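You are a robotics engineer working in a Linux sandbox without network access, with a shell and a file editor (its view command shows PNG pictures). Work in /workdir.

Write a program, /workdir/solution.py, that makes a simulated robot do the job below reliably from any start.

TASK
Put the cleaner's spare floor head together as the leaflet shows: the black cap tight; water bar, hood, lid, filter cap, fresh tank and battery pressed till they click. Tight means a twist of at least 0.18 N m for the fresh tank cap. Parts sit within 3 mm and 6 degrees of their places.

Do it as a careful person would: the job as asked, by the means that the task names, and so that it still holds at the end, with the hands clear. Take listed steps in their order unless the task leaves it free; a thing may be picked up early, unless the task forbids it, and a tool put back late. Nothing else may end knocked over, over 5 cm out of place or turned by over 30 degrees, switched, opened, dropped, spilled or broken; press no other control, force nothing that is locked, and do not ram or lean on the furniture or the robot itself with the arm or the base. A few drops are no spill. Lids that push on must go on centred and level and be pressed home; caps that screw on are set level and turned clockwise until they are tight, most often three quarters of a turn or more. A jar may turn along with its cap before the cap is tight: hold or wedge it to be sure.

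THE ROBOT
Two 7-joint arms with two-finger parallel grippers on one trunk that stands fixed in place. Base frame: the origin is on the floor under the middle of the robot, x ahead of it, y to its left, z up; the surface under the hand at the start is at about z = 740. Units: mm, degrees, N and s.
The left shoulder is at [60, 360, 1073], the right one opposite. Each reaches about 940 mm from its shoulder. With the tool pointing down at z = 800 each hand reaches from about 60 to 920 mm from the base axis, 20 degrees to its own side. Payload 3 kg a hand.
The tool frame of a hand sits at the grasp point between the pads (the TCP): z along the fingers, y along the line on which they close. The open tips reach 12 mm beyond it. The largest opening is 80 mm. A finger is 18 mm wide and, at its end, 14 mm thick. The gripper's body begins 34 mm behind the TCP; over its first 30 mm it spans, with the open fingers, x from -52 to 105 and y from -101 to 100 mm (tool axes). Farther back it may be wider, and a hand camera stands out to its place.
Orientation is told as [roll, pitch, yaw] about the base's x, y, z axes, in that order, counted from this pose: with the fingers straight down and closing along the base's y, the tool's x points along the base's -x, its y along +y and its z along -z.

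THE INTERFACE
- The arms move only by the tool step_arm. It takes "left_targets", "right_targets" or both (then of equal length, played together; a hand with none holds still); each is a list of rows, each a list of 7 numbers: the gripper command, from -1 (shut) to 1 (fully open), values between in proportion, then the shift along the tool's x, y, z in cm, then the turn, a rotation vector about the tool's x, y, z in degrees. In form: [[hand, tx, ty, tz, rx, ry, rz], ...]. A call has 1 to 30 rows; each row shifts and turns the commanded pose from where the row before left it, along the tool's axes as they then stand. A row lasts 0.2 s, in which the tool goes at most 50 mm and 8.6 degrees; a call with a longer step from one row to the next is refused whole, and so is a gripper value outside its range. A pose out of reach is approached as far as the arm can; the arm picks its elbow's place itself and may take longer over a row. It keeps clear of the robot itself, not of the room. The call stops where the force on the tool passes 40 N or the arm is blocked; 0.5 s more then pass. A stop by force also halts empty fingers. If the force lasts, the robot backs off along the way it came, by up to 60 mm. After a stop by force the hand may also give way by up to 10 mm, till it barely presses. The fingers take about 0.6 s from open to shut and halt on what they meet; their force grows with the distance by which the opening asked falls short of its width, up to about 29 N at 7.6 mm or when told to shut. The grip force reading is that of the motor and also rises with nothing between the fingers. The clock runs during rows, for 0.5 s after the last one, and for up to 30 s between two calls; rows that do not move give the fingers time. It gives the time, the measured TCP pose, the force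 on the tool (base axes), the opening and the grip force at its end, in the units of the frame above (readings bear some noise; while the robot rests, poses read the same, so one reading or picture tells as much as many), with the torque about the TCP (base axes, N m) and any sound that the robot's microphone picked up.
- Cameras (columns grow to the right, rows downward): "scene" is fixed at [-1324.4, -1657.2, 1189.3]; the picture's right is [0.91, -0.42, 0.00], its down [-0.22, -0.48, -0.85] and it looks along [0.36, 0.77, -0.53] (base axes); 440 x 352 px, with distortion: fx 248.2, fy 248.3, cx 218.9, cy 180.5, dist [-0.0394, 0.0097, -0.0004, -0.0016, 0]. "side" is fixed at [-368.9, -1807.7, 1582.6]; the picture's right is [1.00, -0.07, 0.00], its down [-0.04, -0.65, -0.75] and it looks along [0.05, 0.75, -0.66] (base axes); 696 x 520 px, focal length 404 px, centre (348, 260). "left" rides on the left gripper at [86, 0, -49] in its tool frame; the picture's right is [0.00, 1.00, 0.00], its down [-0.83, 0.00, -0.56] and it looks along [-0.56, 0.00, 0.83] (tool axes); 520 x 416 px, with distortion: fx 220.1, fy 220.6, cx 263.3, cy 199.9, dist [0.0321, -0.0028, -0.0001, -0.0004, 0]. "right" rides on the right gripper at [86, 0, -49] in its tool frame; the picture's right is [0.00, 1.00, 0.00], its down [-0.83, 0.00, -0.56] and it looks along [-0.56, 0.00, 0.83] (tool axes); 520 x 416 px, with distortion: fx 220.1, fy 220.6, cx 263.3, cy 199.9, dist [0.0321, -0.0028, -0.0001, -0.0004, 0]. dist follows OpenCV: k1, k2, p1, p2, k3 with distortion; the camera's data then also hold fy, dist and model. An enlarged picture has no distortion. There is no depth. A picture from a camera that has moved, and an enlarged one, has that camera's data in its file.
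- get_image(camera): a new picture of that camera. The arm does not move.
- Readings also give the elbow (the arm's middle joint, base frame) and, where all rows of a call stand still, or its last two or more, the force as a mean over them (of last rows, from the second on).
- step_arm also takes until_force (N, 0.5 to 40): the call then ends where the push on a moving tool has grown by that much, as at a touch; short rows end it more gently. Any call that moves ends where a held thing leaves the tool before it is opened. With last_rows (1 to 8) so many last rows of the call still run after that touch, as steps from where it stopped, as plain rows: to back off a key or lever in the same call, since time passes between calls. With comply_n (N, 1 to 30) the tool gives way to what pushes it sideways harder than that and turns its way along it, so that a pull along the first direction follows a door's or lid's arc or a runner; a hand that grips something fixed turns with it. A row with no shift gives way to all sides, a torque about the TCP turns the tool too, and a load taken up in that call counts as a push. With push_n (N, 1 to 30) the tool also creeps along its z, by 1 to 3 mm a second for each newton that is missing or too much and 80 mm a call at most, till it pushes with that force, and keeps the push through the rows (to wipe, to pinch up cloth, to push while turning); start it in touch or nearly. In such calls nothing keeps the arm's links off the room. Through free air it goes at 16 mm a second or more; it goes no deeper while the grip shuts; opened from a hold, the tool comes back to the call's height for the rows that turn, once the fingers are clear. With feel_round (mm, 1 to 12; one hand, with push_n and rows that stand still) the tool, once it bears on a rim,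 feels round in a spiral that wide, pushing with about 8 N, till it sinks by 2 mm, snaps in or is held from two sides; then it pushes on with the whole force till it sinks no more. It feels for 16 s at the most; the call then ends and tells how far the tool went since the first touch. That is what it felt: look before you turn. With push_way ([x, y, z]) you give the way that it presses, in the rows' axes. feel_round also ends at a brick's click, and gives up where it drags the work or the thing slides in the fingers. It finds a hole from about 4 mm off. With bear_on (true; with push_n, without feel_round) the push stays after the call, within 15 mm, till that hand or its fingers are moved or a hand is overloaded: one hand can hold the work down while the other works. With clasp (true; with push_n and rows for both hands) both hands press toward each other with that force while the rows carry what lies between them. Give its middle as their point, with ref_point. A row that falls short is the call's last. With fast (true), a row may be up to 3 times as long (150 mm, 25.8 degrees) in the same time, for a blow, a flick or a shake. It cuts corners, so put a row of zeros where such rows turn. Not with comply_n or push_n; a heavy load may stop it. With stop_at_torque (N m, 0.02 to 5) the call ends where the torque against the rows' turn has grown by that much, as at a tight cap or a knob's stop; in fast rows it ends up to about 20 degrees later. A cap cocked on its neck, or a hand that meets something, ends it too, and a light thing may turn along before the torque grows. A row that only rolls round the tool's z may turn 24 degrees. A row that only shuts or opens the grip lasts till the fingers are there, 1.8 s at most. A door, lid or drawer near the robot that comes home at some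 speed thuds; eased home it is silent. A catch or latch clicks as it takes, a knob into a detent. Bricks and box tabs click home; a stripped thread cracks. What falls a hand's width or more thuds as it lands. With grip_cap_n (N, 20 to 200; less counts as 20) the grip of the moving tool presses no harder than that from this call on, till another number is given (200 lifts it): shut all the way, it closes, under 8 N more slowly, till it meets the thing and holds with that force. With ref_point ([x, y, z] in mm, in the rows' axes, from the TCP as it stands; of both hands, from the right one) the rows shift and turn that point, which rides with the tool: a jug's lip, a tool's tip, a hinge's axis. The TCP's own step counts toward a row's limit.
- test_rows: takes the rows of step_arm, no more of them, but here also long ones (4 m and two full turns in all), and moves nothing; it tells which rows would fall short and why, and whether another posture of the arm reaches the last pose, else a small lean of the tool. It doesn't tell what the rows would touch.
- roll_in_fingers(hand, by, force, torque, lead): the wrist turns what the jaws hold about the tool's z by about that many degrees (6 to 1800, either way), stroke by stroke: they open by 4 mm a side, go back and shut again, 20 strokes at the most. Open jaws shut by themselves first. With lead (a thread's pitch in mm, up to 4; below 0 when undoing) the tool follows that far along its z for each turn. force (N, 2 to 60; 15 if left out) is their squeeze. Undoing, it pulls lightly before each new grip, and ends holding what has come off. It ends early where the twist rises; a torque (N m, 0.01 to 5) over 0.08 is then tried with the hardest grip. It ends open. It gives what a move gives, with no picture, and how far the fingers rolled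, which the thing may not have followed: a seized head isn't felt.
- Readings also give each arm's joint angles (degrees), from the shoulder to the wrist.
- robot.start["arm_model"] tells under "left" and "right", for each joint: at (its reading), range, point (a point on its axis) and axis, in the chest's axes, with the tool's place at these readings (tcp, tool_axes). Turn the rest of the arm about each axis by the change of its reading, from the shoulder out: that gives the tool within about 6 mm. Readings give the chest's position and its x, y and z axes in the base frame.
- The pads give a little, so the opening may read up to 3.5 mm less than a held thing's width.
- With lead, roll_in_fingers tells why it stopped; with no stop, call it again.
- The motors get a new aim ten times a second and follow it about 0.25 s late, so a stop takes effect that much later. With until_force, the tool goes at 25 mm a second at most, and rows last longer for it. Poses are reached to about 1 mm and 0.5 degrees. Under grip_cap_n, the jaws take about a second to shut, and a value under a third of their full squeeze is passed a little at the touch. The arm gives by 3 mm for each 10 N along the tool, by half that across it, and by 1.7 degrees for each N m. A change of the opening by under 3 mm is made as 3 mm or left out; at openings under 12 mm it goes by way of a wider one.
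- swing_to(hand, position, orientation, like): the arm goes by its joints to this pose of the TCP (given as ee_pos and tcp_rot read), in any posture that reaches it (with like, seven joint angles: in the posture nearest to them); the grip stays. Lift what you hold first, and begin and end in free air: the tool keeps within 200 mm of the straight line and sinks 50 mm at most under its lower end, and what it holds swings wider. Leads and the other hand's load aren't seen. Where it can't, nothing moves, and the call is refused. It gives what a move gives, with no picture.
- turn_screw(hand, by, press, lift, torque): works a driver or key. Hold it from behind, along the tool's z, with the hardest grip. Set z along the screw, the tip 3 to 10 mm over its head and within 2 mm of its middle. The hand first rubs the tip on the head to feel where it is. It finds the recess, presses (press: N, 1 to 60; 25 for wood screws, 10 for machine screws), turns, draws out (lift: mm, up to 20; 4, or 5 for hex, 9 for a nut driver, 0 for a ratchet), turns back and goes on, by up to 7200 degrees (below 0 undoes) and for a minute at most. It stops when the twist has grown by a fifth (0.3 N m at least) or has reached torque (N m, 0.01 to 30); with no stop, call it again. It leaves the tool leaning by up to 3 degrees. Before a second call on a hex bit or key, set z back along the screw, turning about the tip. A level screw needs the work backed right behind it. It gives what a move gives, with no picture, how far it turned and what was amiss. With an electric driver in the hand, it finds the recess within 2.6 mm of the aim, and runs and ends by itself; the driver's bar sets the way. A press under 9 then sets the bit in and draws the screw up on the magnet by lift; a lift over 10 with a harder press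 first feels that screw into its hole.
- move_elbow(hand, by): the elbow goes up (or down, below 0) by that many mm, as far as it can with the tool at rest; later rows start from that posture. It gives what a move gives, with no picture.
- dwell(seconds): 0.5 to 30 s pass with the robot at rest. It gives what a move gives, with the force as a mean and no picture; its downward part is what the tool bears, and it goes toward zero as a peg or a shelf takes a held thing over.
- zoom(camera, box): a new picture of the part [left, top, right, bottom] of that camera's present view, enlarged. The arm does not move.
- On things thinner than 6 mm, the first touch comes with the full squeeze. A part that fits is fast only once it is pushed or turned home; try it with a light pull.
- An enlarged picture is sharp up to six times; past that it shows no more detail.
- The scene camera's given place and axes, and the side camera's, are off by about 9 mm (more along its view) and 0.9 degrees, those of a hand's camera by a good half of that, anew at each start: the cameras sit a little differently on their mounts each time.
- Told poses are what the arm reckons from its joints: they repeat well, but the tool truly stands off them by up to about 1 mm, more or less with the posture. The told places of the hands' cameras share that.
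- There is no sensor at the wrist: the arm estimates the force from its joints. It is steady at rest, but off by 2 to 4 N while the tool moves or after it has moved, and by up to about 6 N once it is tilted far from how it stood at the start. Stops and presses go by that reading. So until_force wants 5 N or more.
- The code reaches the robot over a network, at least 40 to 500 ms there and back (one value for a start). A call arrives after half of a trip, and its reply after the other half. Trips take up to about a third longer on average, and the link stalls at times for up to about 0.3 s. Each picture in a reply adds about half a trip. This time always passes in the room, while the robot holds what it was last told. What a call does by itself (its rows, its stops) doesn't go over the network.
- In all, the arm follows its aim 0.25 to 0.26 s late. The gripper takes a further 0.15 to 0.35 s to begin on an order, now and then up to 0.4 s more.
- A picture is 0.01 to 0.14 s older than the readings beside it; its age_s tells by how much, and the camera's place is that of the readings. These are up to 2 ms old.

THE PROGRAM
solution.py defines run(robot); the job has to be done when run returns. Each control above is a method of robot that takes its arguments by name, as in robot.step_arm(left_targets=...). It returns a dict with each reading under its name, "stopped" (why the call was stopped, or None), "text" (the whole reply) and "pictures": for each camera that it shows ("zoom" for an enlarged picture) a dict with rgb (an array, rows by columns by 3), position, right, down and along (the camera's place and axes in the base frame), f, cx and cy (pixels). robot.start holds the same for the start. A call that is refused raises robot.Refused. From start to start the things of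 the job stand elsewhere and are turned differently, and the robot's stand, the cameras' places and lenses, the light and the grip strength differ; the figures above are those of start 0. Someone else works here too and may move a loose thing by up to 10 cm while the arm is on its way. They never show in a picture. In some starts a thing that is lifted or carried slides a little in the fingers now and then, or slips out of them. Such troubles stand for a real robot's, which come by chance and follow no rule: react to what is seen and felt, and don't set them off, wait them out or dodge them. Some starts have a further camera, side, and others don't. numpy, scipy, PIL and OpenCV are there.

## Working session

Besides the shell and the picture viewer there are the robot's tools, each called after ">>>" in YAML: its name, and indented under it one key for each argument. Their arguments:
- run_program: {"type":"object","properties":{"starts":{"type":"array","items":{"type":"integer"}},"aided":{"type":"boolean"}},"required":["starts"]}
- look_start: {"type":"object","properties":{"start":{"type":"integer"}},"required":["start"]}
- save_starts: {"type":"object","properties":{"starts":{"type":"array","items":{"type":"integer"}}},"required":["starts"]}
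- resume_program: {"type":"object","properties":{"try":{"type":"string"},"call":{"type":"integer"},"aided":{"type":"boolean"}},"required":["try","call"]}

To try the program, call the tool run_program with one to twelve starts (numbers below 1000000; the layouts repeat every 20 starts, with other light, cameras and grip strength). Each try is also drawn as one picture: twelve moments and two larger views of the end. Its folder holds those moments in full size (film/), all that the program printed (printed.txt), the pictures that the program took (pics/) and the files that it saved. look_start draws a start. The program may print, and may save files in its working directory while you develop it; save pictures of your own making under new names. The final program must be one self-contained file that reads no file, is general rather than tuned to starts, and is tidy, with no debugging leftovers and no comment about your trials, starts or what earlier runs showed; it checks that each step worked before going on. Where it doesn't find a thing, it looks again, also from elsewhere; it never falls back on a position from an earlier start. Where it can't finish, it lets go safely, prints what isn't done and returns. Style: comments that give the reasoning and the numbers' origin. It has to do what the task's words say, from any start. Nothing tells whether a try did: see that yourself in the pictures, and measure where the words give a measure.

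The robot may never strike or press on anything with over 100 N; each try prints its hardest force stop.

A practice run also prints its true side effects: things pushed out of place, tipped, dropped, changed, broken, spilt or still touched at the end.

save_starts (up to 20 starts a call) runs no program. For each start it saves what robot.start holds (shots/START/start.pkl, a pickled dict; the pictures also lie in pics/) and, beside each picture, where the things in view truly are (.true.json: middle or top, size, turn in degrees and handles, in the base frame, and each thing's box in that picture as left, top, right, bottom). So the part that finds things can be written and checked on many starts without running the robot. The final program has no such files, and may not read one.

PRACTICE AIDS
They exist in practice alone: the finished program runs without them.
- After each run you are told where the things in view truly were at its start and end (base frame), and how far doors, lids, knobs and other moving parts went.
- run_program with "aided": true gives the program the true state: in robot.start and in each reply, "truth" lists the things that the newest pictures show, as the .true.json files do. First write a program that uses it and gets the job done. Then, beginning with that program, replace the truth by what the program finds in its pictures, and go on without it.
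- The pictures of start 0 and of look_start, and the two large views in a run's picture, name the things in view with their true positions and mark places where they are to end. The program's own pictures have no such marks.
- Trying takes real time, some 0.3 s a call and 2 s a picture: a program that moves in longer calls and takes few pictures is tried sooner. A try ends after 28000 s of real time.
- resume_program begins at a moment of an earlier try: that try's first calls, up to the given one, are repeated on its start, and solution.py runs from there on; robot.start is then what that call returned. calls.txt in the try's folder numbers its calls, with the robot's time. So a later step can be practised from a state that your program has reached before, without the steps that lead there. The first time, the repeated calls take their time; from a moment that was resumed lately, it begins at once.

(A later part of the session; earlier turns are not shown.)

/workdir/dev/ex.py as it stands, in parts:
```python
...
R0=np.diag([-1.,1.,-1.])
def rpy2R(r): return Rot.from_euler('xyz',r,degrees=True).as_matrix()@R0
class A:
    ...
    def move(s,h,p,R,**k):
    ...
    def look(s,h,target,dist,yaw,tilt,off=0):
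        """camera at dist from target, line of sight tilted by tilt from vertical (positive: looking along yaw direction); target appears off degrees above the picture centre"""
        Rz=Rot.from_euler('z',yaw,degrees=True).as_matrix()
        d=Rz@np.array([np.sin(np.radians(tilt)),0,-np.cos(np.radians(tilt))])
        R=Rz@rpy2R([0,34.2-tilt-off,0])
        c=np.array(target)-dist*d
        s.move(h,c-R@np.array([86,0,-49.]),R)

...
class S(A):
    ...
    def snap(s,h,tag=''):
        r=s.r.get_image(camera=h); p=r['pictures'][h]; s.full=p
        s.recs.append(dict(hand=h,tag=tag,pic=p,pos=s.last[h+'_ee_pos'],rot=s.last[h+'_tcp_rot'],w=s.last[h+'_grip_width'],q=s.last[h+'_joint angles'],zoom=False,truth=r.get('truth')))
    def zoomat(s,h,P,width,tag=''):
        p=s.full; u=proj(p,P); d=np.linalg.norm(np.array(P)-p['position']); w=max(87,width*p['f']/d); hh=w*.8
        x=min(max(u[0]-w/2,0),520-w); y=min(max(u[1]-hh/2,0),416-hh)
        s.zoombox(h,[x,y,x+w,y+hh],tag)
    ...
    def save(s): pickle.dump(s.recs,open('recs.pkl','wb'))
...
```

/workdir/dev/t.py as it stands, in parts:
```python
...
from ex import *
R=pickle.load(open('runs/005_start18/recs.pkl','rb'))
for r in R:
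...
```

View /workdir/dev/t.png

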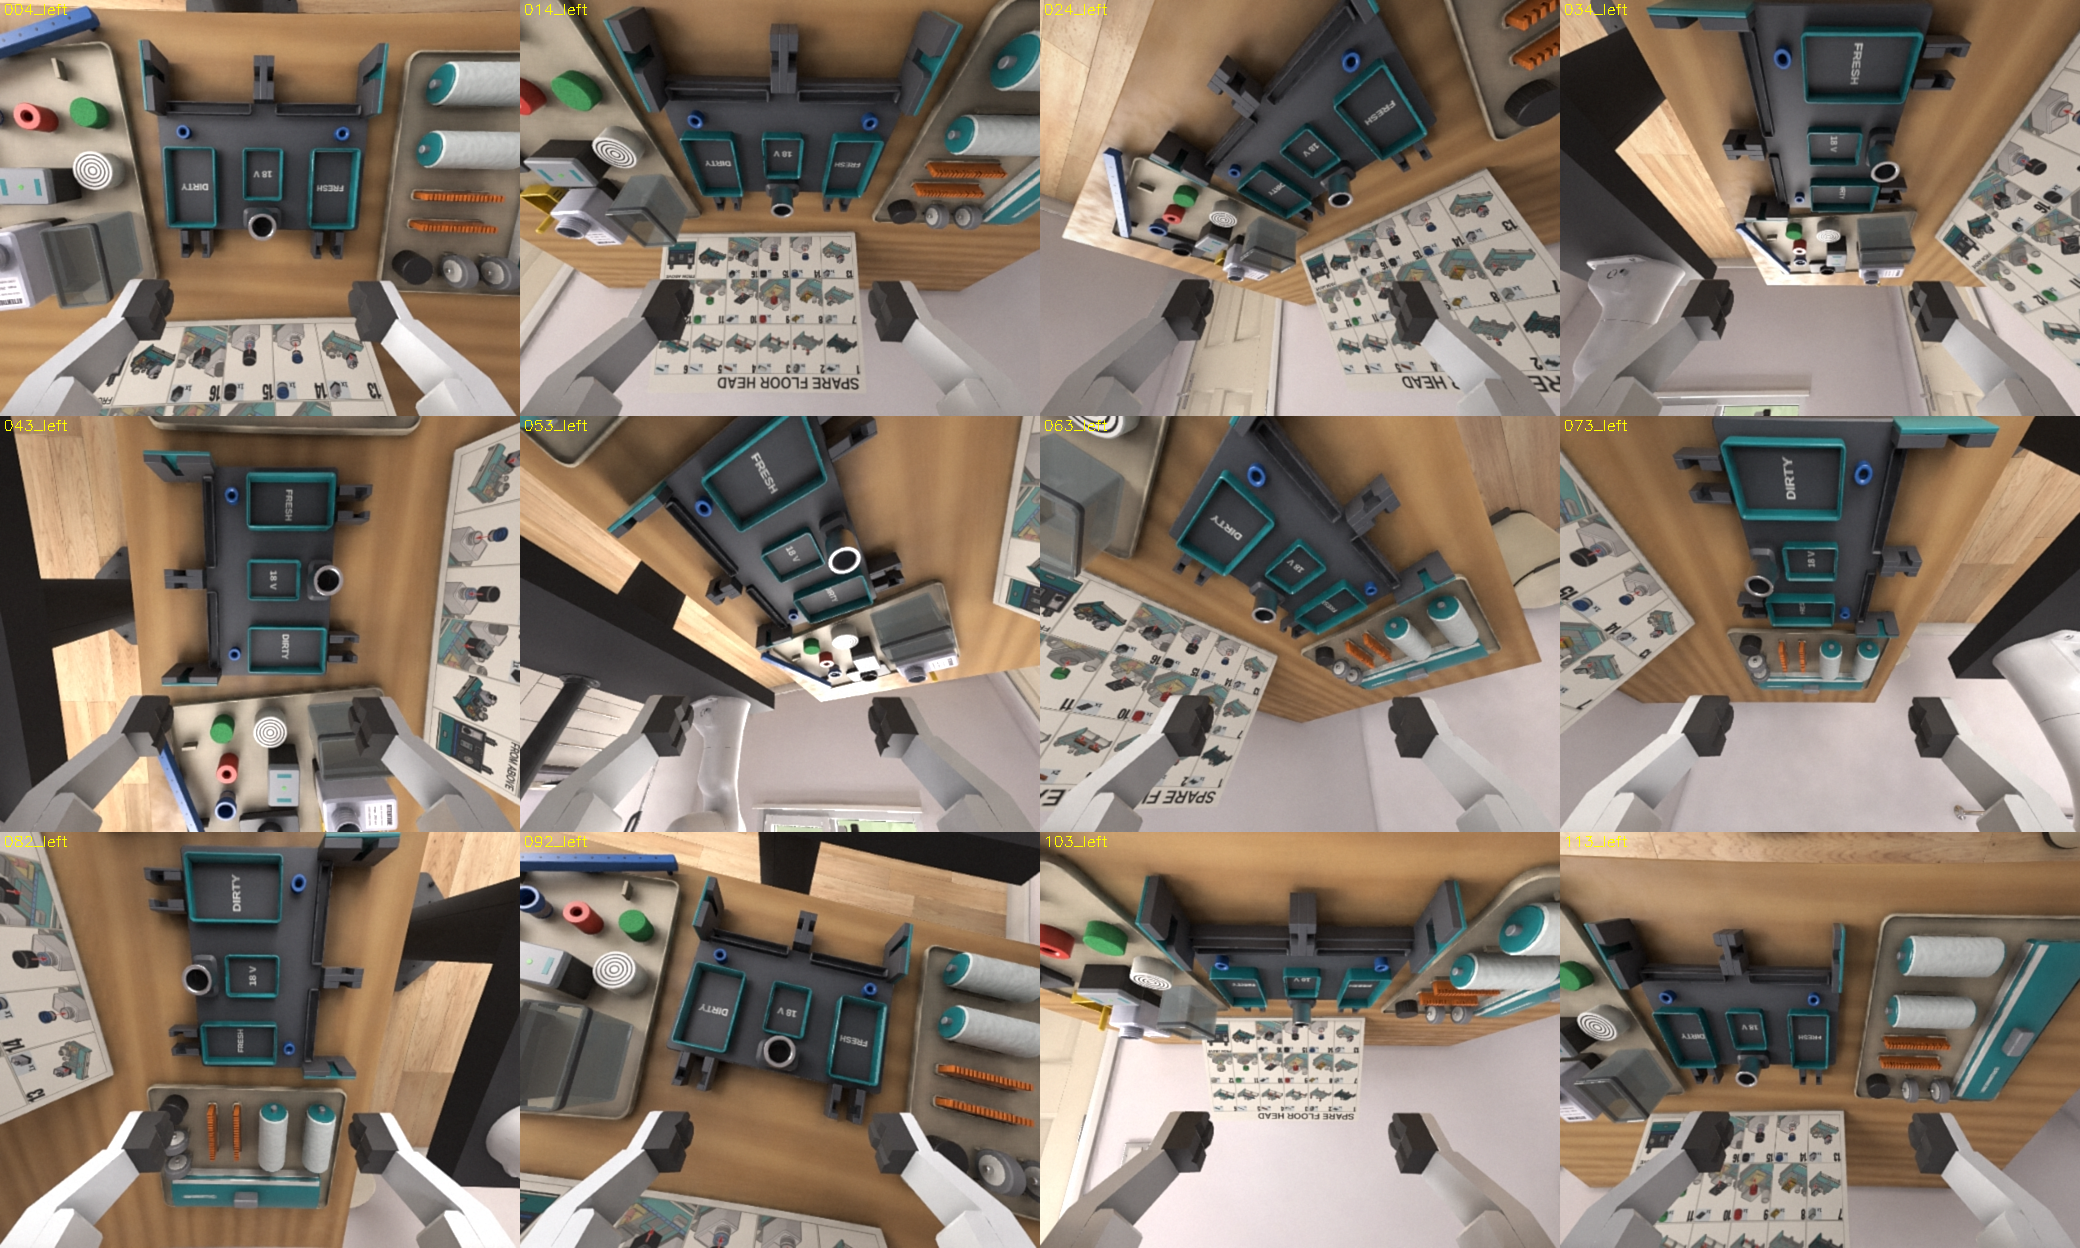

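```bash
cd /workdir; cat > dev/vw.py <<'E'
import pickle,sys,cv2,numpy as np
def montage(ims,cols,out,sc=1):
    if sc!=1: ims=[cv2.resize(i,None,fx=sc,fy=sc,interpolation=cv2.INTER_CUBIC if sc>1 else cv2.INTER_AREA) for i in ims]
    H=max(i.shape[0] for i in ims);W=max(i.shape[1] for i in ims)
    R=-(-len(ims)//cols)
    o=np.zeros((R*H,cols*W,3),np.uint8)
    for k,i in enumerate(ims): o[k//cols*H:k//cols*H+i.shape[0],k%cols*W:k%cols*W+i.shape[1]]=i
    cv2.imwrite(out,o)
def bright(rgb,g=.6):
    return (255*(rgb[:,:,::-1]/255.)**g).astype(np.uint8).copy()
if __name__=='__main__':
    R=pickle.load(open(sys.argv[1]+'/recs.pkl','rb'))
    ids=eval(sys.argv[2]); cols=int(sys.argv[3]); sc=float(sys.argv[4]) if len(sys.argv)>4 else 1
    ims=[]
    for i in ids:
        im=bright(R[i]['pic']['rgb']); cv2.putText(im,f"{i} {R[i]['tag']}",(3,14),0,.5,(0,255,255),1); ims.append(im)
    montage(ims,cols,'dev/t.png',sc)
E
python3 dev/vw.py runs/005_start18 "[1,2,3,4,5,6,22,23,24,25,26,27]" 3
```

```text
(no output)
```

View /workdir/dev/t.png

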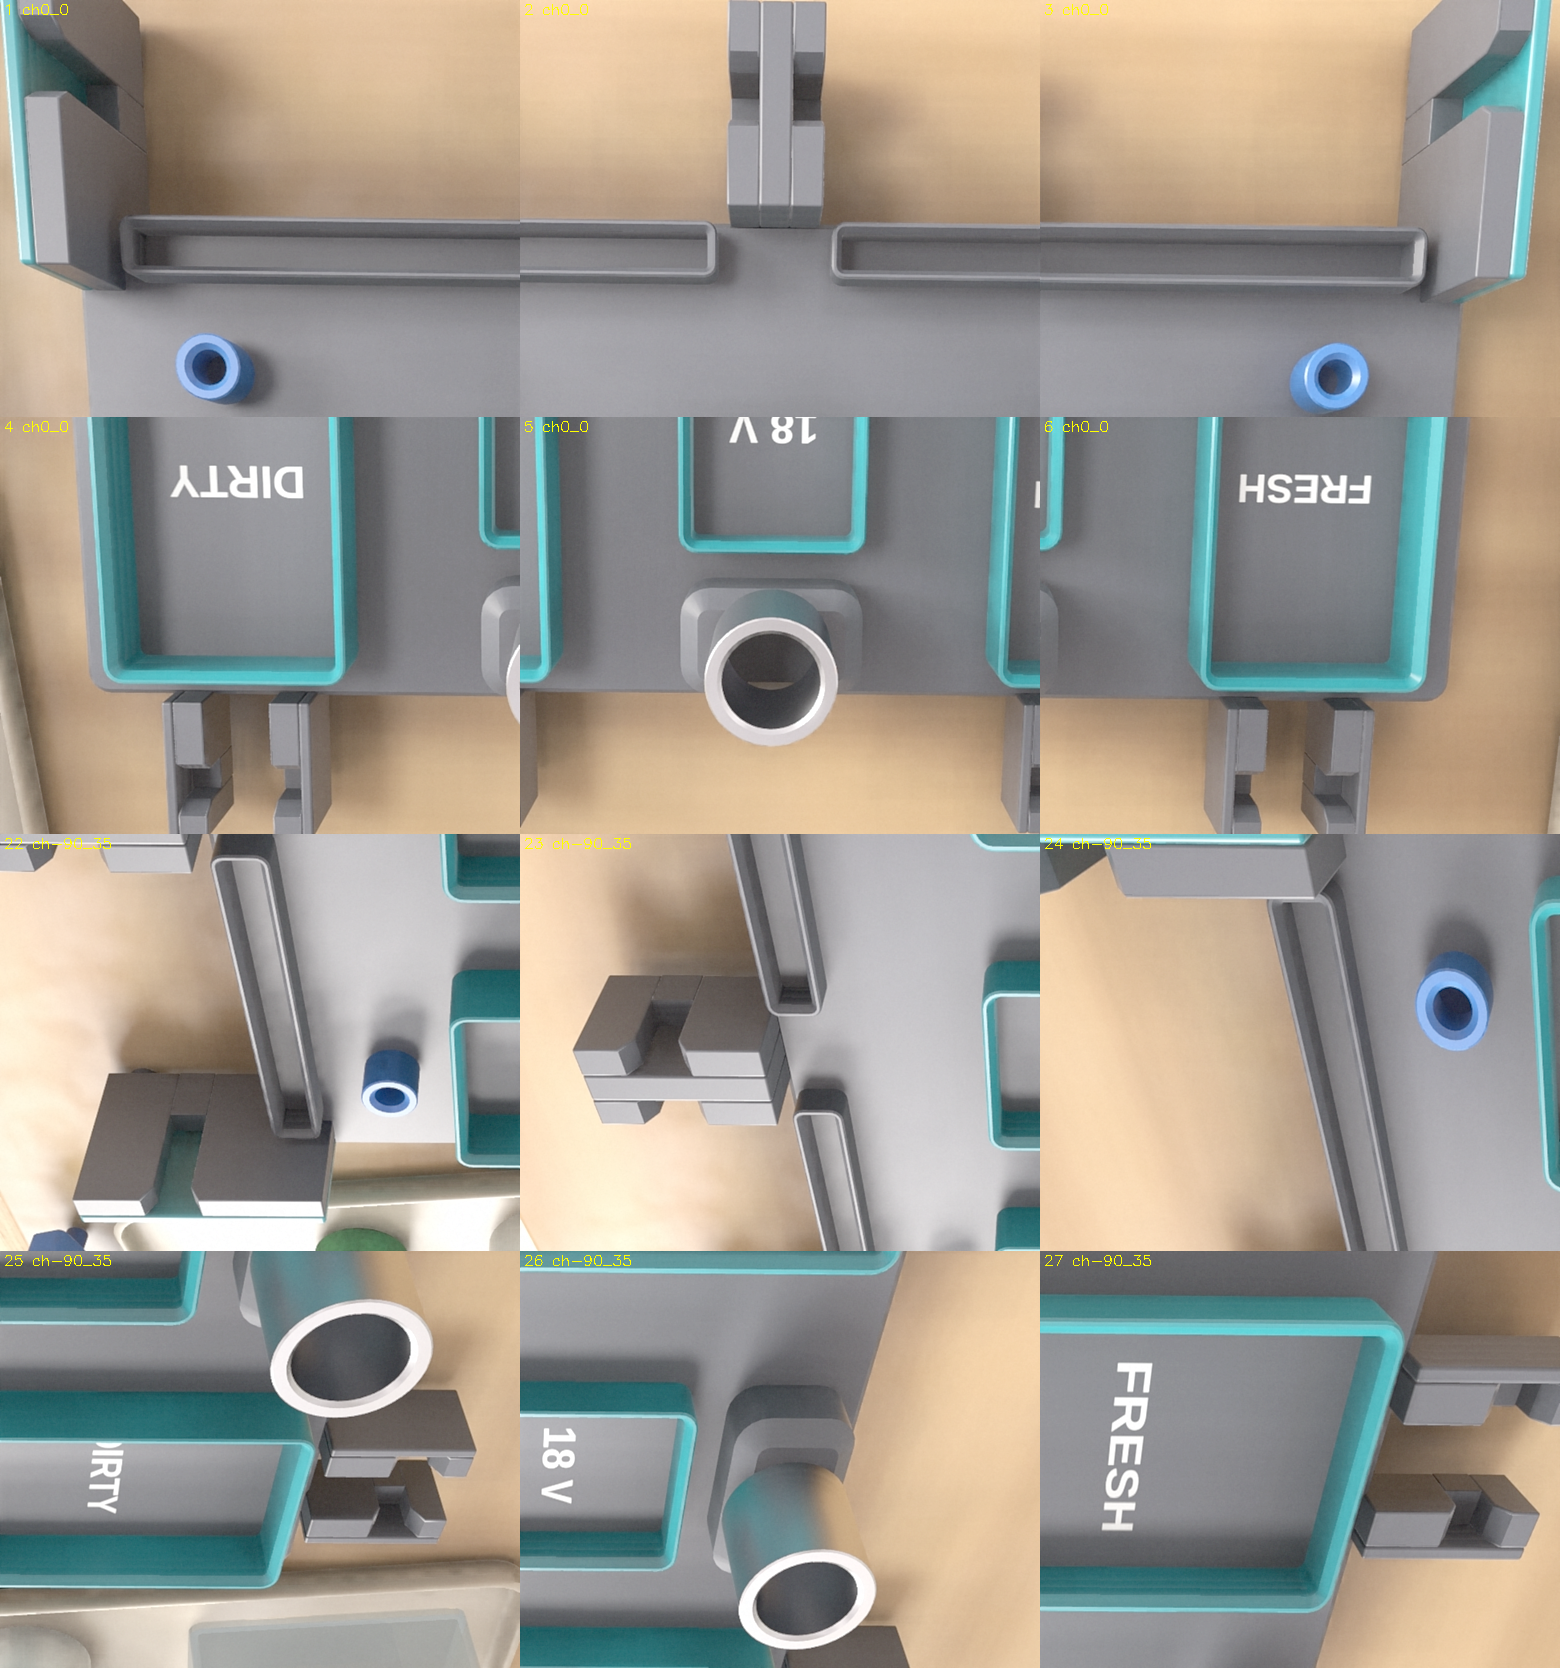

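```bash
cd /workdir; cat > solution.py <<'E'
import sys,time; sys.path.insert(0,'/workdir/dev')
from ex import *
def run(robot):
    a=S(robot)
    a.move('right',np.array([400,-450,1050.]),R0)
    h='left'
    T=[([681,391,766],110),([515,354,767],170),([597,352,758],140),([562,494,763],140),([462,495,763],140),([662,493,763],140),([678,300,755],80)]
    C=np.array([580,400,760.])
    for yaw,tilt,dist in [(0,0,280),(0,45,280),(-90,50,280),(90,50,280),(135,45,280),(-135,45,280),(45,60,300)]:
        a.look(h,C,dist,yaw,tilt,off=20)
        a.last=robot.dwell(seconds=.5)
        tag=f'L{yaw}_{tilt}'
        a.snap(h,tag)
        for P,w in T: a.zoomat(h,P,w,tag)
    a.move(h,[450,400,1050],R0)
    h='right'
    T=[([653,-124,783],150),([674,-301,777],140),([664,-214,780],140),([480,-201,756],70),([473,-135,755],70),([477,-266,755],70),([547,-314,757],120),([545,-130,757],80),([557,-205,770],110),([435,-320,755],110),([367,-125,755],110)]
    C=np.array([540,-220,760.])
    for yaw,tilt,dist in [(0,0,300),(0,45,300),(90,50,300),(-90,50,300),(-135,45,300),(135,45,300),(-45,60,320)]:
        a.look(h,C,dist,yaw,tilt,off=20)
        a.last=robot.dwell(seconds=.5)
        tag=f'R{yaw}_{tilt}'
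        a.snap(h,tag)
        for P,w in T: a.zoomat(h,P,w,tag)
    a.move(h,[450,-300,1100],R0)
    a.move('left',[500,130,1000],R0)
    P=np.array([500,130,1040.])
    for yaw,tilt in [(90,90),(50,90),(120,80),(70,110)]:
        a.look(h,P,330,yaw,tilt,off=15); a.last=robot.dwell(seconds=.5)
        a.snap(h,'hand'); a.zoomat(h,P+[0,0,20],330,'hand')
    a.look(h,P,330,90,90,off=15)
    for yaw in (0,-45,-90,45,90):
        a.move('left',[500,130,1000],rpy2R([0,0,yaw])); a.last=robot.dwell(seconds=.5)
        a.snap(h,f'hand{yaw}'); a.zoomat(h,P+[0,0,20],330,f'hand{yaw}'); a.zoomat(h,P-[0,0,25],130,f'hand{yaw}')
        for r in a.recs[-3:]: r['other']=(a.last['left_ee_pos'],a.last['left_tcp_rot'])
    a.save()
E
cat > dev/geo.py <<'E'
import numpy as np,cv2,pickle
from scipy.spatial.transform import Rotation as Rot
from scipy.optimize import least_squares
class V:
    def __init__(s,p,delta=None):
        s.rgb=p['rgb']; R=np.c_[p['right'],p['down'],p['along']]; u,_,vt=np.linalg.svd(R); s.R0=u@vt; s.c0=np.array(p['position'],float)
        s.f=np.array([p['f'],p.get('fy',p['f'])]); s.pp=np.array([p['cx'],p['cy']]); s.dist=np.array(p.get('dist',[0]*5),float)
        s.set(np.zeros(6) if delta is None else delta)
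    def set(s,d):
        s.c=s.c0+s.R0@d[:3]; s.R=s.R0@Rot.from_rotvec(d[3:],degrees=True).as_matrix()
    def proj(s,P):
        q=(np.asarray(P,float)-s.c)@s.R; z=np.maximum(q[...,2],1e-3); x=q[...,0]/z; y=q[...,1]/z
        k1,k2,p1,p2,k3=s.dist
        if k1:
            r=np.minimum(x*x+y*y,4); g=1+r*(k1+r*(k2+r*k3)); x,y=x*g+2*p1*x*y+p2*(r+2*x*x),y*g+p1*(r+2*y*y)+2*p2*x*y
        return np.stack([x,y],-1)*s.f+s.pp-PIX
    def norm(s,uv):
        K=np.array([[s.f[0],0,s.pp[0]-PIX],[0,s.f[1],s.pp[1]-PIX],[0,0,1]])
        return cv2.undistortPoints(np.asarray(uv,float).reshape(-1,1,2),K,s.dist).reshape(-1,2)
    def ray(s,uv):
        n=s.norm(uv); d=np.c_[n,np.ones(len(n))]@s.R.T
        return d/np.linalg.norm(d,axis=1)[:,None]
PIX=0.
E
```

```text
(no output)
```

>>> run_program:
  starts: [18]
  aided: true

```text
start 18: the program ran to its end; ended at 118 s after 214 calls; force stops 0; side effects: none; picture: runs/006_start18/film.png
truly, at the start (base frame, mm): floor head chassis middle [533.0, 88.0, 778.0], turned -90.0 degrees; rear wheel middle [681.0, 418.0, 766.0], turned -91.0 degrees; short roller middle [438.0, 355.0, 767.0], turned -91.0 degrees; lint comb middle [576.0, 352.0, 758.0], turned -91.0 degrees; rear wheel middle [680.0, 364.0, 766.0], turned -91.0 degrees; short roller middle [515.0, 354.0, 767.0], turned -91.0 degrees; lint comb middle [618.0, 351.0, 758.0], turned -91.0 degrees; small dirty-water tank middle [653.0, -124.0, 783.0], turned -84.0 degrees; dirt basket middle [674.0, -301.0, 777.0], turned -84.0 degrees; red float middle [480.0, -201.0, 756.0], turned -84.0 degrees; foam filter middle [473.0, -135.0, 755.0], turned -84.0 degrees; inlet sieve middle [477.0, -266.0, 755.0], turned -84.0 degrees;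 water bar middle [401.0, -222.0, 755.0], turned -71.0 degrees; roller hood middle [562.0, 494.0, 763.0], turned -1.0 degrees; dirty tank lid middle [547.0, -314.0, 757.0], turned -84.0 degrees; filter cap middle [545.0, -130.0, 757.0], turned -84.0 degrees
truly, at the end (base frame, mm): floor head chassis middle [533.0, 88.0, 778.0], turned -90.0 degrees; rear wheel middle [681.0, 418.0, 766.0], turned -91.0 degrees; short roller middle [438.0, 355.0, 767.0], turned -91.0 degrees; lint comb middle [576.0, 352.0, 758.0], turned -91.0 degrees; rear wheel middle [680.0, 364.0, 766.0], turned -91.0 degrees; short roller middle [515.0, 354.0, 767.0], turned -91.0 degrees; lint comb middle [618.0, 351.0, 758.0], turned -91.0 degrees; small dirty-water tank middle [653.0, -124.0, 783.0], turned -84.0 degrees; dirt basket middle [674.0, -301.0, 777.0], turned -84.0 degrees; red float middle [480.0, -201.0, 756.0], turned -84.0 degrees; foam filter middle [473.0, -135.0, 755.0], turned -84.0 degrees; inlet sieve middle [477.0, -266.0, 755.0], turned -84.0 degrees; water bar middle [401.0, -222.0, 755.0], turned -71.0 degrees; roller hood middle [562.0, 494.0, 763.0], turned -1.0 degrees; dirty tank lid middle [547.0, -314.0, 757.0], turned -84.0 degrees; filter cap middle [545.0, -130.0, 757.0], turned -84.0 degrees
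1 is at the shoulder); short by 13.0 mm and 8.0 degrees)']
right move [ 611. -220.  991.] [611.9, -219.1, 991.1] [-0.1, 14.2, 0.0] None []
right move [ 427. -220.  974.] [427.1, -219.2, 974.9] [0.1, -30.9, -0.2] None []
right move [ 540. -351.  963.] [539.7, -351.3, 962.8] [0.2, -35.8, 90.3] None []
right move [540. -89. 963.] [539.1, -88.5, 963.8] [0.0, -35.6, -89.8] None []
right move [ 620. -140.  974.] [619.5, -139.9, 973.9] [0.1, -31.1, -135.3] None []
right move [ 620. -300.  974.] [619.6, -298.7, 973.8] [0.1, -31.1, 134.7] None []
right move [411. -91. 947.] [411.1, -92.2, 947.3] [-0.1, -46.1, -45.2] None []
right move [ 450. -300. 1100.] [448.7, -299.9, 1098.2] [0.6, 0.0, 0.0] None []
left move [ 500.  130. 1000.] [494.0, 316.2, 939.4] [-4.8, -44.1, 79.2] None ['left hand out of reach, approached as far as the arm can: row 1 (row 1: joint 7 at its end (1 is at the shoulder); short by 17.0 mm and 8.0 degrees)']
right move [ 500. -125. 1105.] [499.8, -125.3, 1105.7] [-0.1, -70.7, 90.1] None []
right move [ 336.  -66. 1105.] [348.6, -70.4, 1105.6] [0.6, -70.7, 52.2] None ['right hand out of reach, approached as far as the arm can: row 5 (row 5: joint 1, 2, 4 at its end (1 is at the shoulder); short by 14.0 mm and 3.0 degrees)']
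right move [ 620.  -78. 1148.] [619.8, -77.5, 1149.9] [-0.2, -60.6, 120.7] None []
right move [ 410. -116. 1014.] [410.1, -116.9, 1013.9] [156.9, -89.0, -87.0] None []
right move [ 500. -125. 1105.] [499.4, -126.2, 1105.2] [0.0, -70.6, 90.0] None []
left move [ 500.  130. 1000.] [494.3, 316.3, 939.3] [-4.9, -44.1, 79.3] None ['left hand out of reach, approached as far as the arm can: row 1 (row 1: joint 7 at its end (1 is at the shoulder); short by 17.0 mm and 8.0 degrees)']
left move [ 500.  130. 1000.] [493.5, 315.5, 939.1] [-4.9, -43.6, 79.6] None ['left hand out of reach, approached as far as the arm can: row 1 (row 1: joint 7 at its end (1 is at the shoulder); short by 12.0 mm and 8.0 degrees)']
left move [ 500.  130. 1000.] [493.6, 315.8, 937.9] [-4.9, -43.6, 79.7] None ['left hand out of reach, approached as far as the arm can: row 1 (row 1: joint 7 at its end (1 is at the shoulder); short by 9.0 mm and 8.0 degrees)']
left move [ 500.  130. 1000.] [493.4, 314.5, 937.8] [-4.4, -43.3, 79.3] None ['left hand out of reach, approached as far as the arm can: row 1 (row 1: joint 7 at its end (1 is at the shoulder); short by 26.0 mm and 7.0 degrees)']
left move [ 500.  130. 1000.] [499.7, 129.3, 1002.4] [0.0, 0.1, 90.3] None []
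```

```bash
cd /workdir; cat runs/006_start18/printed.txt | cut -c1-200 | head -14; cat > dev/ba.py <<'E'
import sys; sys.path.insert(0,'dev')
from geo import *
import geo
def feats(v):
    g=cv2.cvtColor(v.rgb,cv2.COLOR_RGB2GRAY); g=(255*(g/255.)**.6).astype(np.uint8)
    s=cv2.SIFT_create(contrastThreshold=.02,enable_precise_upscale=True); k,d=s.detectAndCompute(g,None)
    return np.array([p.pt for p in k]).reshape(-1,2),d,np.array([p.size for p in k])
def run(recs):
    Vs=[V(r['pic']) for r in recs]; F=[feats(v) for v in Vs]
    tags=[r['tag'] for r in recs]; M=[]
    bf=cv2.BFMatcher()
    for i in range(len(Vs)):
        for j in range(i):
            if tags[i]==tags[j] or F[i][1] is None or F[j][1] is None or len(F[j][0])<2: continue
            m=[a for a,b in bf.knnMatch(F[i][1],F[j][1],k=2) if a.distance<.7*b.distance and F[i][2][a.queryIdx]<12]
            if len(m)<3: continue
            a=F[i][0][[x.queryIdx for x in m]]; b=F[j][0][[x.trainIdx for x in m]]
            ra,rb=Vs[i].ray(a),Vs[j].ray(b); n=np.cross(ra,rb); nn=np.linalg.norm(n,axis=1); d=n@(Vs[i].c-Vs[j].c)/nn
            t=np.einsum('ij,ij->i',np.cross(Vs[j].c-Vs[i].c,rb),n)/nn**2; P=Vs[i].c+ra*t[:,None]
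            ok=(abs(d)<18)&(t>100)&(t<600)&(P[:,2]>715)&(P[:,2]<1000)&(nn>.1)
            if ok.sum(): M.append((i,j,a[ok],b[ok]))
    return Vs,M
if __name__=='__main__':
  out={}
  for hand in ('left','right'):
    recs=[r for f in ('005','006') for r in pickle.load(open(f'runs/{f}_start18/recs.pkl','rb')) if r['hand']==hand and r['tag'][0] in 'cLR']
    Vs,M=run(recs); print(hand,len(M),sum(len(m[2]) for m in M))
    for pix in (0,.5):
        geo.PIX=pix
        N=[(i,j,np.c_[Vs[i].norm(a),np.ones(len(a))],np.c_[Vs[j].norm(b),np.ones(len(a))]) for i,j,a,b in M]
        def res(d):
            for v in Vs: v.set(d)
            o=[]
            for i,j,a,b in N:
                n=np.cross(a@Vs[i].R.T,b@Vs[j].R.T); o.append(n@(Vs[i].c-Vs[j].c)/np.linalg.norm(n,axis=1))
            return np.concatenate(o)
        d=np.zeros(6)
        for sc in (3,1,.4): d=least_squares(res,d,loss='cauchy',f_scale=sc).x
        r=res(d); print(pix,np.round(d,2),np.percentile(abs(r),[25,50,75]))
        out[hand,pix]=d
  pickle.dump(out,open('dev/delta18.pkl','wb'))
E
time python3 dev/ba.py
```

```text
right move [ 400. -450. 1050.] [399.7, -450.9, 1049.6] [0.2, -0.2, 0.1] None []
left move [651. 400. 971.] [651.7, 400.0, 972.4] [-0.3, 14.0, 0.1] None []
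left move [481. 400. 960.] [480.3, 401.1, 960.5] [-0.1, -30.7, 0.0] None []
left move [580. 516. 951.] [580.2, 516.3, 950.5] [0.1, -35.9, -90.5] None []
left move [580. 284. 951.] [580.9, 283.9, 950.8] [0.3, -36.0, 90.0] None []
left move [650. 330. 960.] [649.9, 329.6, 959.2] [0.0, -30.8, 135.1] None []
left move [650. 470. 960.] [650.1, 469.6, 959.6] [0.3, -31.0, -135.2] None []
left move [464. 284. 937.] [494.3, 315.7, 940.1] [-5.3, -44.5, 79.5] None ['left hand out of reach, approached as far as the arm can: row 20 (row 20: joint 7 at its end (1 is at the shoulder); short b
left move [ 450.  400. 1050.] [494.8, 317.2, 940.1] [-5.3, -44.5, 79.6] None ['left hand out of reach, approached as far as the arm can: row 1 (row 1: joint 7 at its end (1 is at the shoulder); short 
right move [ 611. -220.  991.] [611.9, -219.1, 991.1] [-0.1, 14.2, 0.0] None []
right move [ 427. -220.  974.] [427.1, -219.2, 974.9] [0.1, -30.9, -0.2] None []
right move [ 540. -351.  963.] [539.7, -351.3, 962.8] [0.2, -35.8, 90.3] None []
right move [540. -89. 963.] [539.1, -88.5, 963.8] [0.0, -35.6, -89.8] None []
right move [ 620. -140.  974.] [619.5, -139.9, 973.9] [0.1, -31.1, -135.3] None []
left 1984 12169
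0 [-0.18 -2.96 -0.16  0.07  0.3  -0.46] [0.28918868 1.03778933 7.04206978]
0.5 [-0.03 -2.77 -0.52  0.13  0.24 -0.45] [0.29083692 1.04338568 7.06874789]
right 1047 4709
0 [  -0.62 -102.79  279.45    7.33   -9.08   22.13] [0.16333404 0.67910403 1.73976834]
0.5 [  -0.62 -102.79  279.45    7.38   -9.11   22.12] [0.16355116 0.67940016 1.73882246]
real	1m7.544s
user	1m42.851s
sys	0m2.261s
```

```bash
cd /workdir; cat > dev/ba2.py <<'E'
import sys; sys.path.insert(0,'dev')
from ba import *
import os
for hand in ('left','right'):
    recs=[r for f in ('005','006') for r in pickle.load(open(f'runs/{f}_start18/recs.pkl','rb')) if r['hand']==hand and r['tag'][0] in 'cLR']
    if not os.path.exists(f'dev/M{hand}.pkl'):
        Vs,M=run(recs); pickle.dump(M,open(f'dev/M{hand}.pkl','wb'))
    M=pickle.load(open(f'dev/M{hand}.pkl','rb')); Vs=[V(r['pic']) for r in recs]
    for pix in (0,.5):
        geo.PIX=pix
        I=np.concatenate([[m[0]]*len(m[2]) for m in M]);J=np.concatenate([[m[1]]*len(m[2]) for m in M])
        a=np.concatenate([Vs[i].norm(a) for i,j,a,b in M]);b=np.concatenate([Vs[j].norm(b) for i,j,a,b in M])
        a=np.c_[a,np.ones(len(a))];b=np.c_[b,np.ones(len(a))]
        def res(d):
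            for v in Vs: v.set(d)
            R=np.array([v.R for v in Vs]);C=np.array([v.c for v in Vs])
            ra=np.einsum('nij,nj->ni',R[I],a);rb=np.einsum('nij,nj->ni',R[J],b);t=C[I]-C[J]
            e=np.einsum('ni,ni->n',np.cross(ra,rb),t)/np.sqrt((np.cross(ra,t)**2).sum(1)+(np.cross(rb,t)**2).sum(1))*300
            return e
        d=np.zeros(6)
        for sc in (2,1,.4): d=least_squares(res,d,loss='cauchy',f_scale=sc).x
        r=res(d); print(hand,pix,np.round(d,2),np.percentile(abs(r),[25,50,75]))
E
time python3 dev/ba2.py; python3 dev/vw.py runs/006_start18 "[i for i in range(len(R)) if R[i]['tag'] in ('hand','hand90') and R[i]['zoom']][:0]+[len(R)-2,len(R)-1]" 2 1.5
```

```text
left 0 [-0.3  -2.77 -0.58  0.09  0.34 -0.49] [0.2061123  0.71841528 6.2932678 ]
left 0.5 [-0.14 -2.64 -0.9   0.14  0.27 -0.48] [0.20685492 0.71881166 6.31981953]
right 0 [-1.25 -7.84 15.56  0.13 -0.2   0.84] [0.88292237 4.37611644 9.82872794]
right 0.5 [-0.87 -8.16 16.7   0.15 -0.32  0.86] [0.86242246 4.37450586 9.84889457]
real	0m22.292s
user	0m36.470s
sys	0m2.379s
```

View /workdir/dev/t.png

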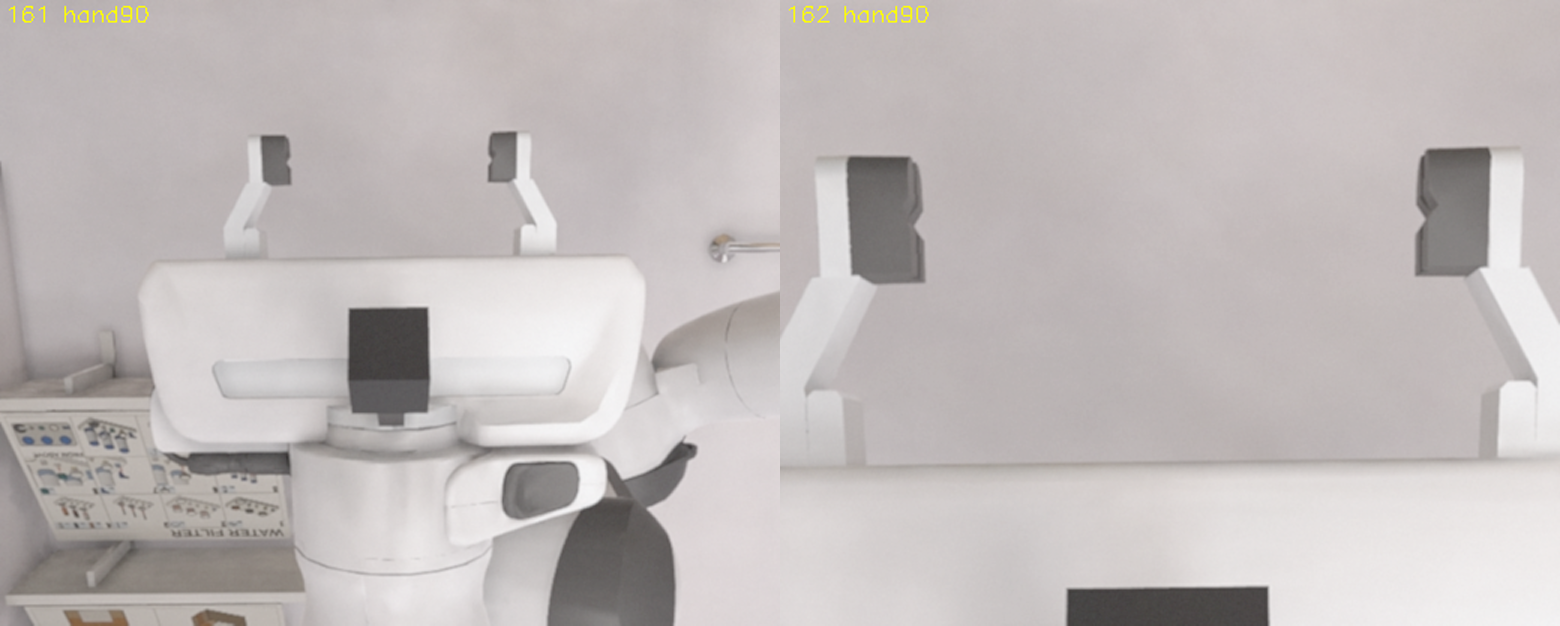

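```bash
cd /workdir; cat > dev/tri.py <<'E'
import sys; sys.path.insert(0,'dev')
from geo import *
def tri(Vs,obs):
    A=np.zeros((3,3));b=np.zeros(3);L=[]
    for i,u,v in obs:
        d=Vs[i].ray([[u,v]])[0];M=np.eye(3)-np.outer(d,d);A+=M;b+=M@Vs[i].c;L.append((M,Vs[i].c))
    P=np.linalg.solve(A,b); return P,max(np.linalg.norm(M@(P-c)) for M,c in L)
def onz(v,u,w,z):
    d=v.ray([[u,w]])[0]; return v.c+d*(z-v.c[2])/d[2]
if __name__=='__main__':
    R=pickle.load(open('runs/005_start18/recs.pkl','rb')); Vs=[V(r['pic'],np.array([-.3,-2.77,-.58,.09,.34,-.49])) for r in R]
    ids=[1,2,3,4,5,6,22,23,24,25,26,27]
    def m(x,y): return ids[y//417*3+x//520],x%520,y%417
    loc=lambda P:np.round([88-P[1],P[0]-533,P[2]-740],1)
    for n,o in dict(socket=[(209,367),(390,1097)],socket2=[(1336,376),(1455,1013)],cheek_rear=[(66,261),(322,1202)],cheek_slot=[(63,92),(199,1202)],cheek_rear_out=[(36,261),(321,1214)],
        mid_rear=[(762,205),(766,1101)],mid_slotrear=[(823,121),(699,1075)],mid_slotfront=[(826,52),(622,1075)],mid_front=[(826,2),(581,1075)],
        tube=[(771,682),(807,1600)],batt_rear=[(862,549),(696,1414)],fresh_rear=[(1425,688),(1404,1327)],fresh_rear2=[(1200,687),(1325,1610)],
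        comb_in=[(715,225),(795,1112)],comb_in2=[(715,279),(843,1112)],combL=[(832,226),(777,1014)],combL2=[(832,280),(823,1014)],
        fork=[(1334,710),(1403,1425)],fork_slot=[(1334,772),(1487,1425)],forkb=[(1267,709),(1362,1511)],forkb_slot=[(1267,770),(1449,1511)],forkb_slot2=[(1258,815),(1504,1511)],
        plate=[(85,292),(336,1143)]).items():
        P,e=tri(Vs,[m(*p) for p in o]); print(n,loc(P),round(e,1))
E
python3 dev/tri.py;  python3 dev/vw.py runs/005_start18 "[71,72,73,37,38,41,50,51,55]" 3
```

```text
socket [100.8 -36.5  32.2] 0.2
socket2 [-98.8 -36.6  32.5] 0.4
cheek_rear [125.8 -56.9  51. ] 0.5
cheek_slot [122.8 -91.6  53.4] 0.7
cheek_rear_out [133.2 -57.6  50. ] 0.1
mid_rear [  4.2 -74.5  41.2] 0.6
mid_slotrear [-10.  -89.   49.5] 1.7
mid_slotfront [ -10.5 -105.7   50.1] 0.1
mid_front [ -10.3 -116.1   49.9] 0.3
tube [ 1.  73.5 74. ] 0.2
batt_rear [-23.7  47.8  33.6] 0.3
fresh_rear [-120.4   83.4   39.6] 0.0
fresh_rear2 [-61.9  84.7  37.3] 0.3
comb_in [ 16.5 -71.5  30.5] 0.1
comb_in2 [ 16.5 -58.2  30.4] 0.0
combL [-13.8 -71.4  29. ] 0.6
combL2 [-14.2 -58.8  29.2] 0.2
fork [-100.3   92.8   30.1] 0.1
fork_slot [-101.   110.3   31.8] 0.5
forkb [-81.9  91.3  29.5] 1.4
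forkb_slot [-82.8 109.7  31. ] 0.0
forkb_slot2 [-81.8 124.1  28.3] 0.1
plate [134.9 -56.   22.1] 0.1
```

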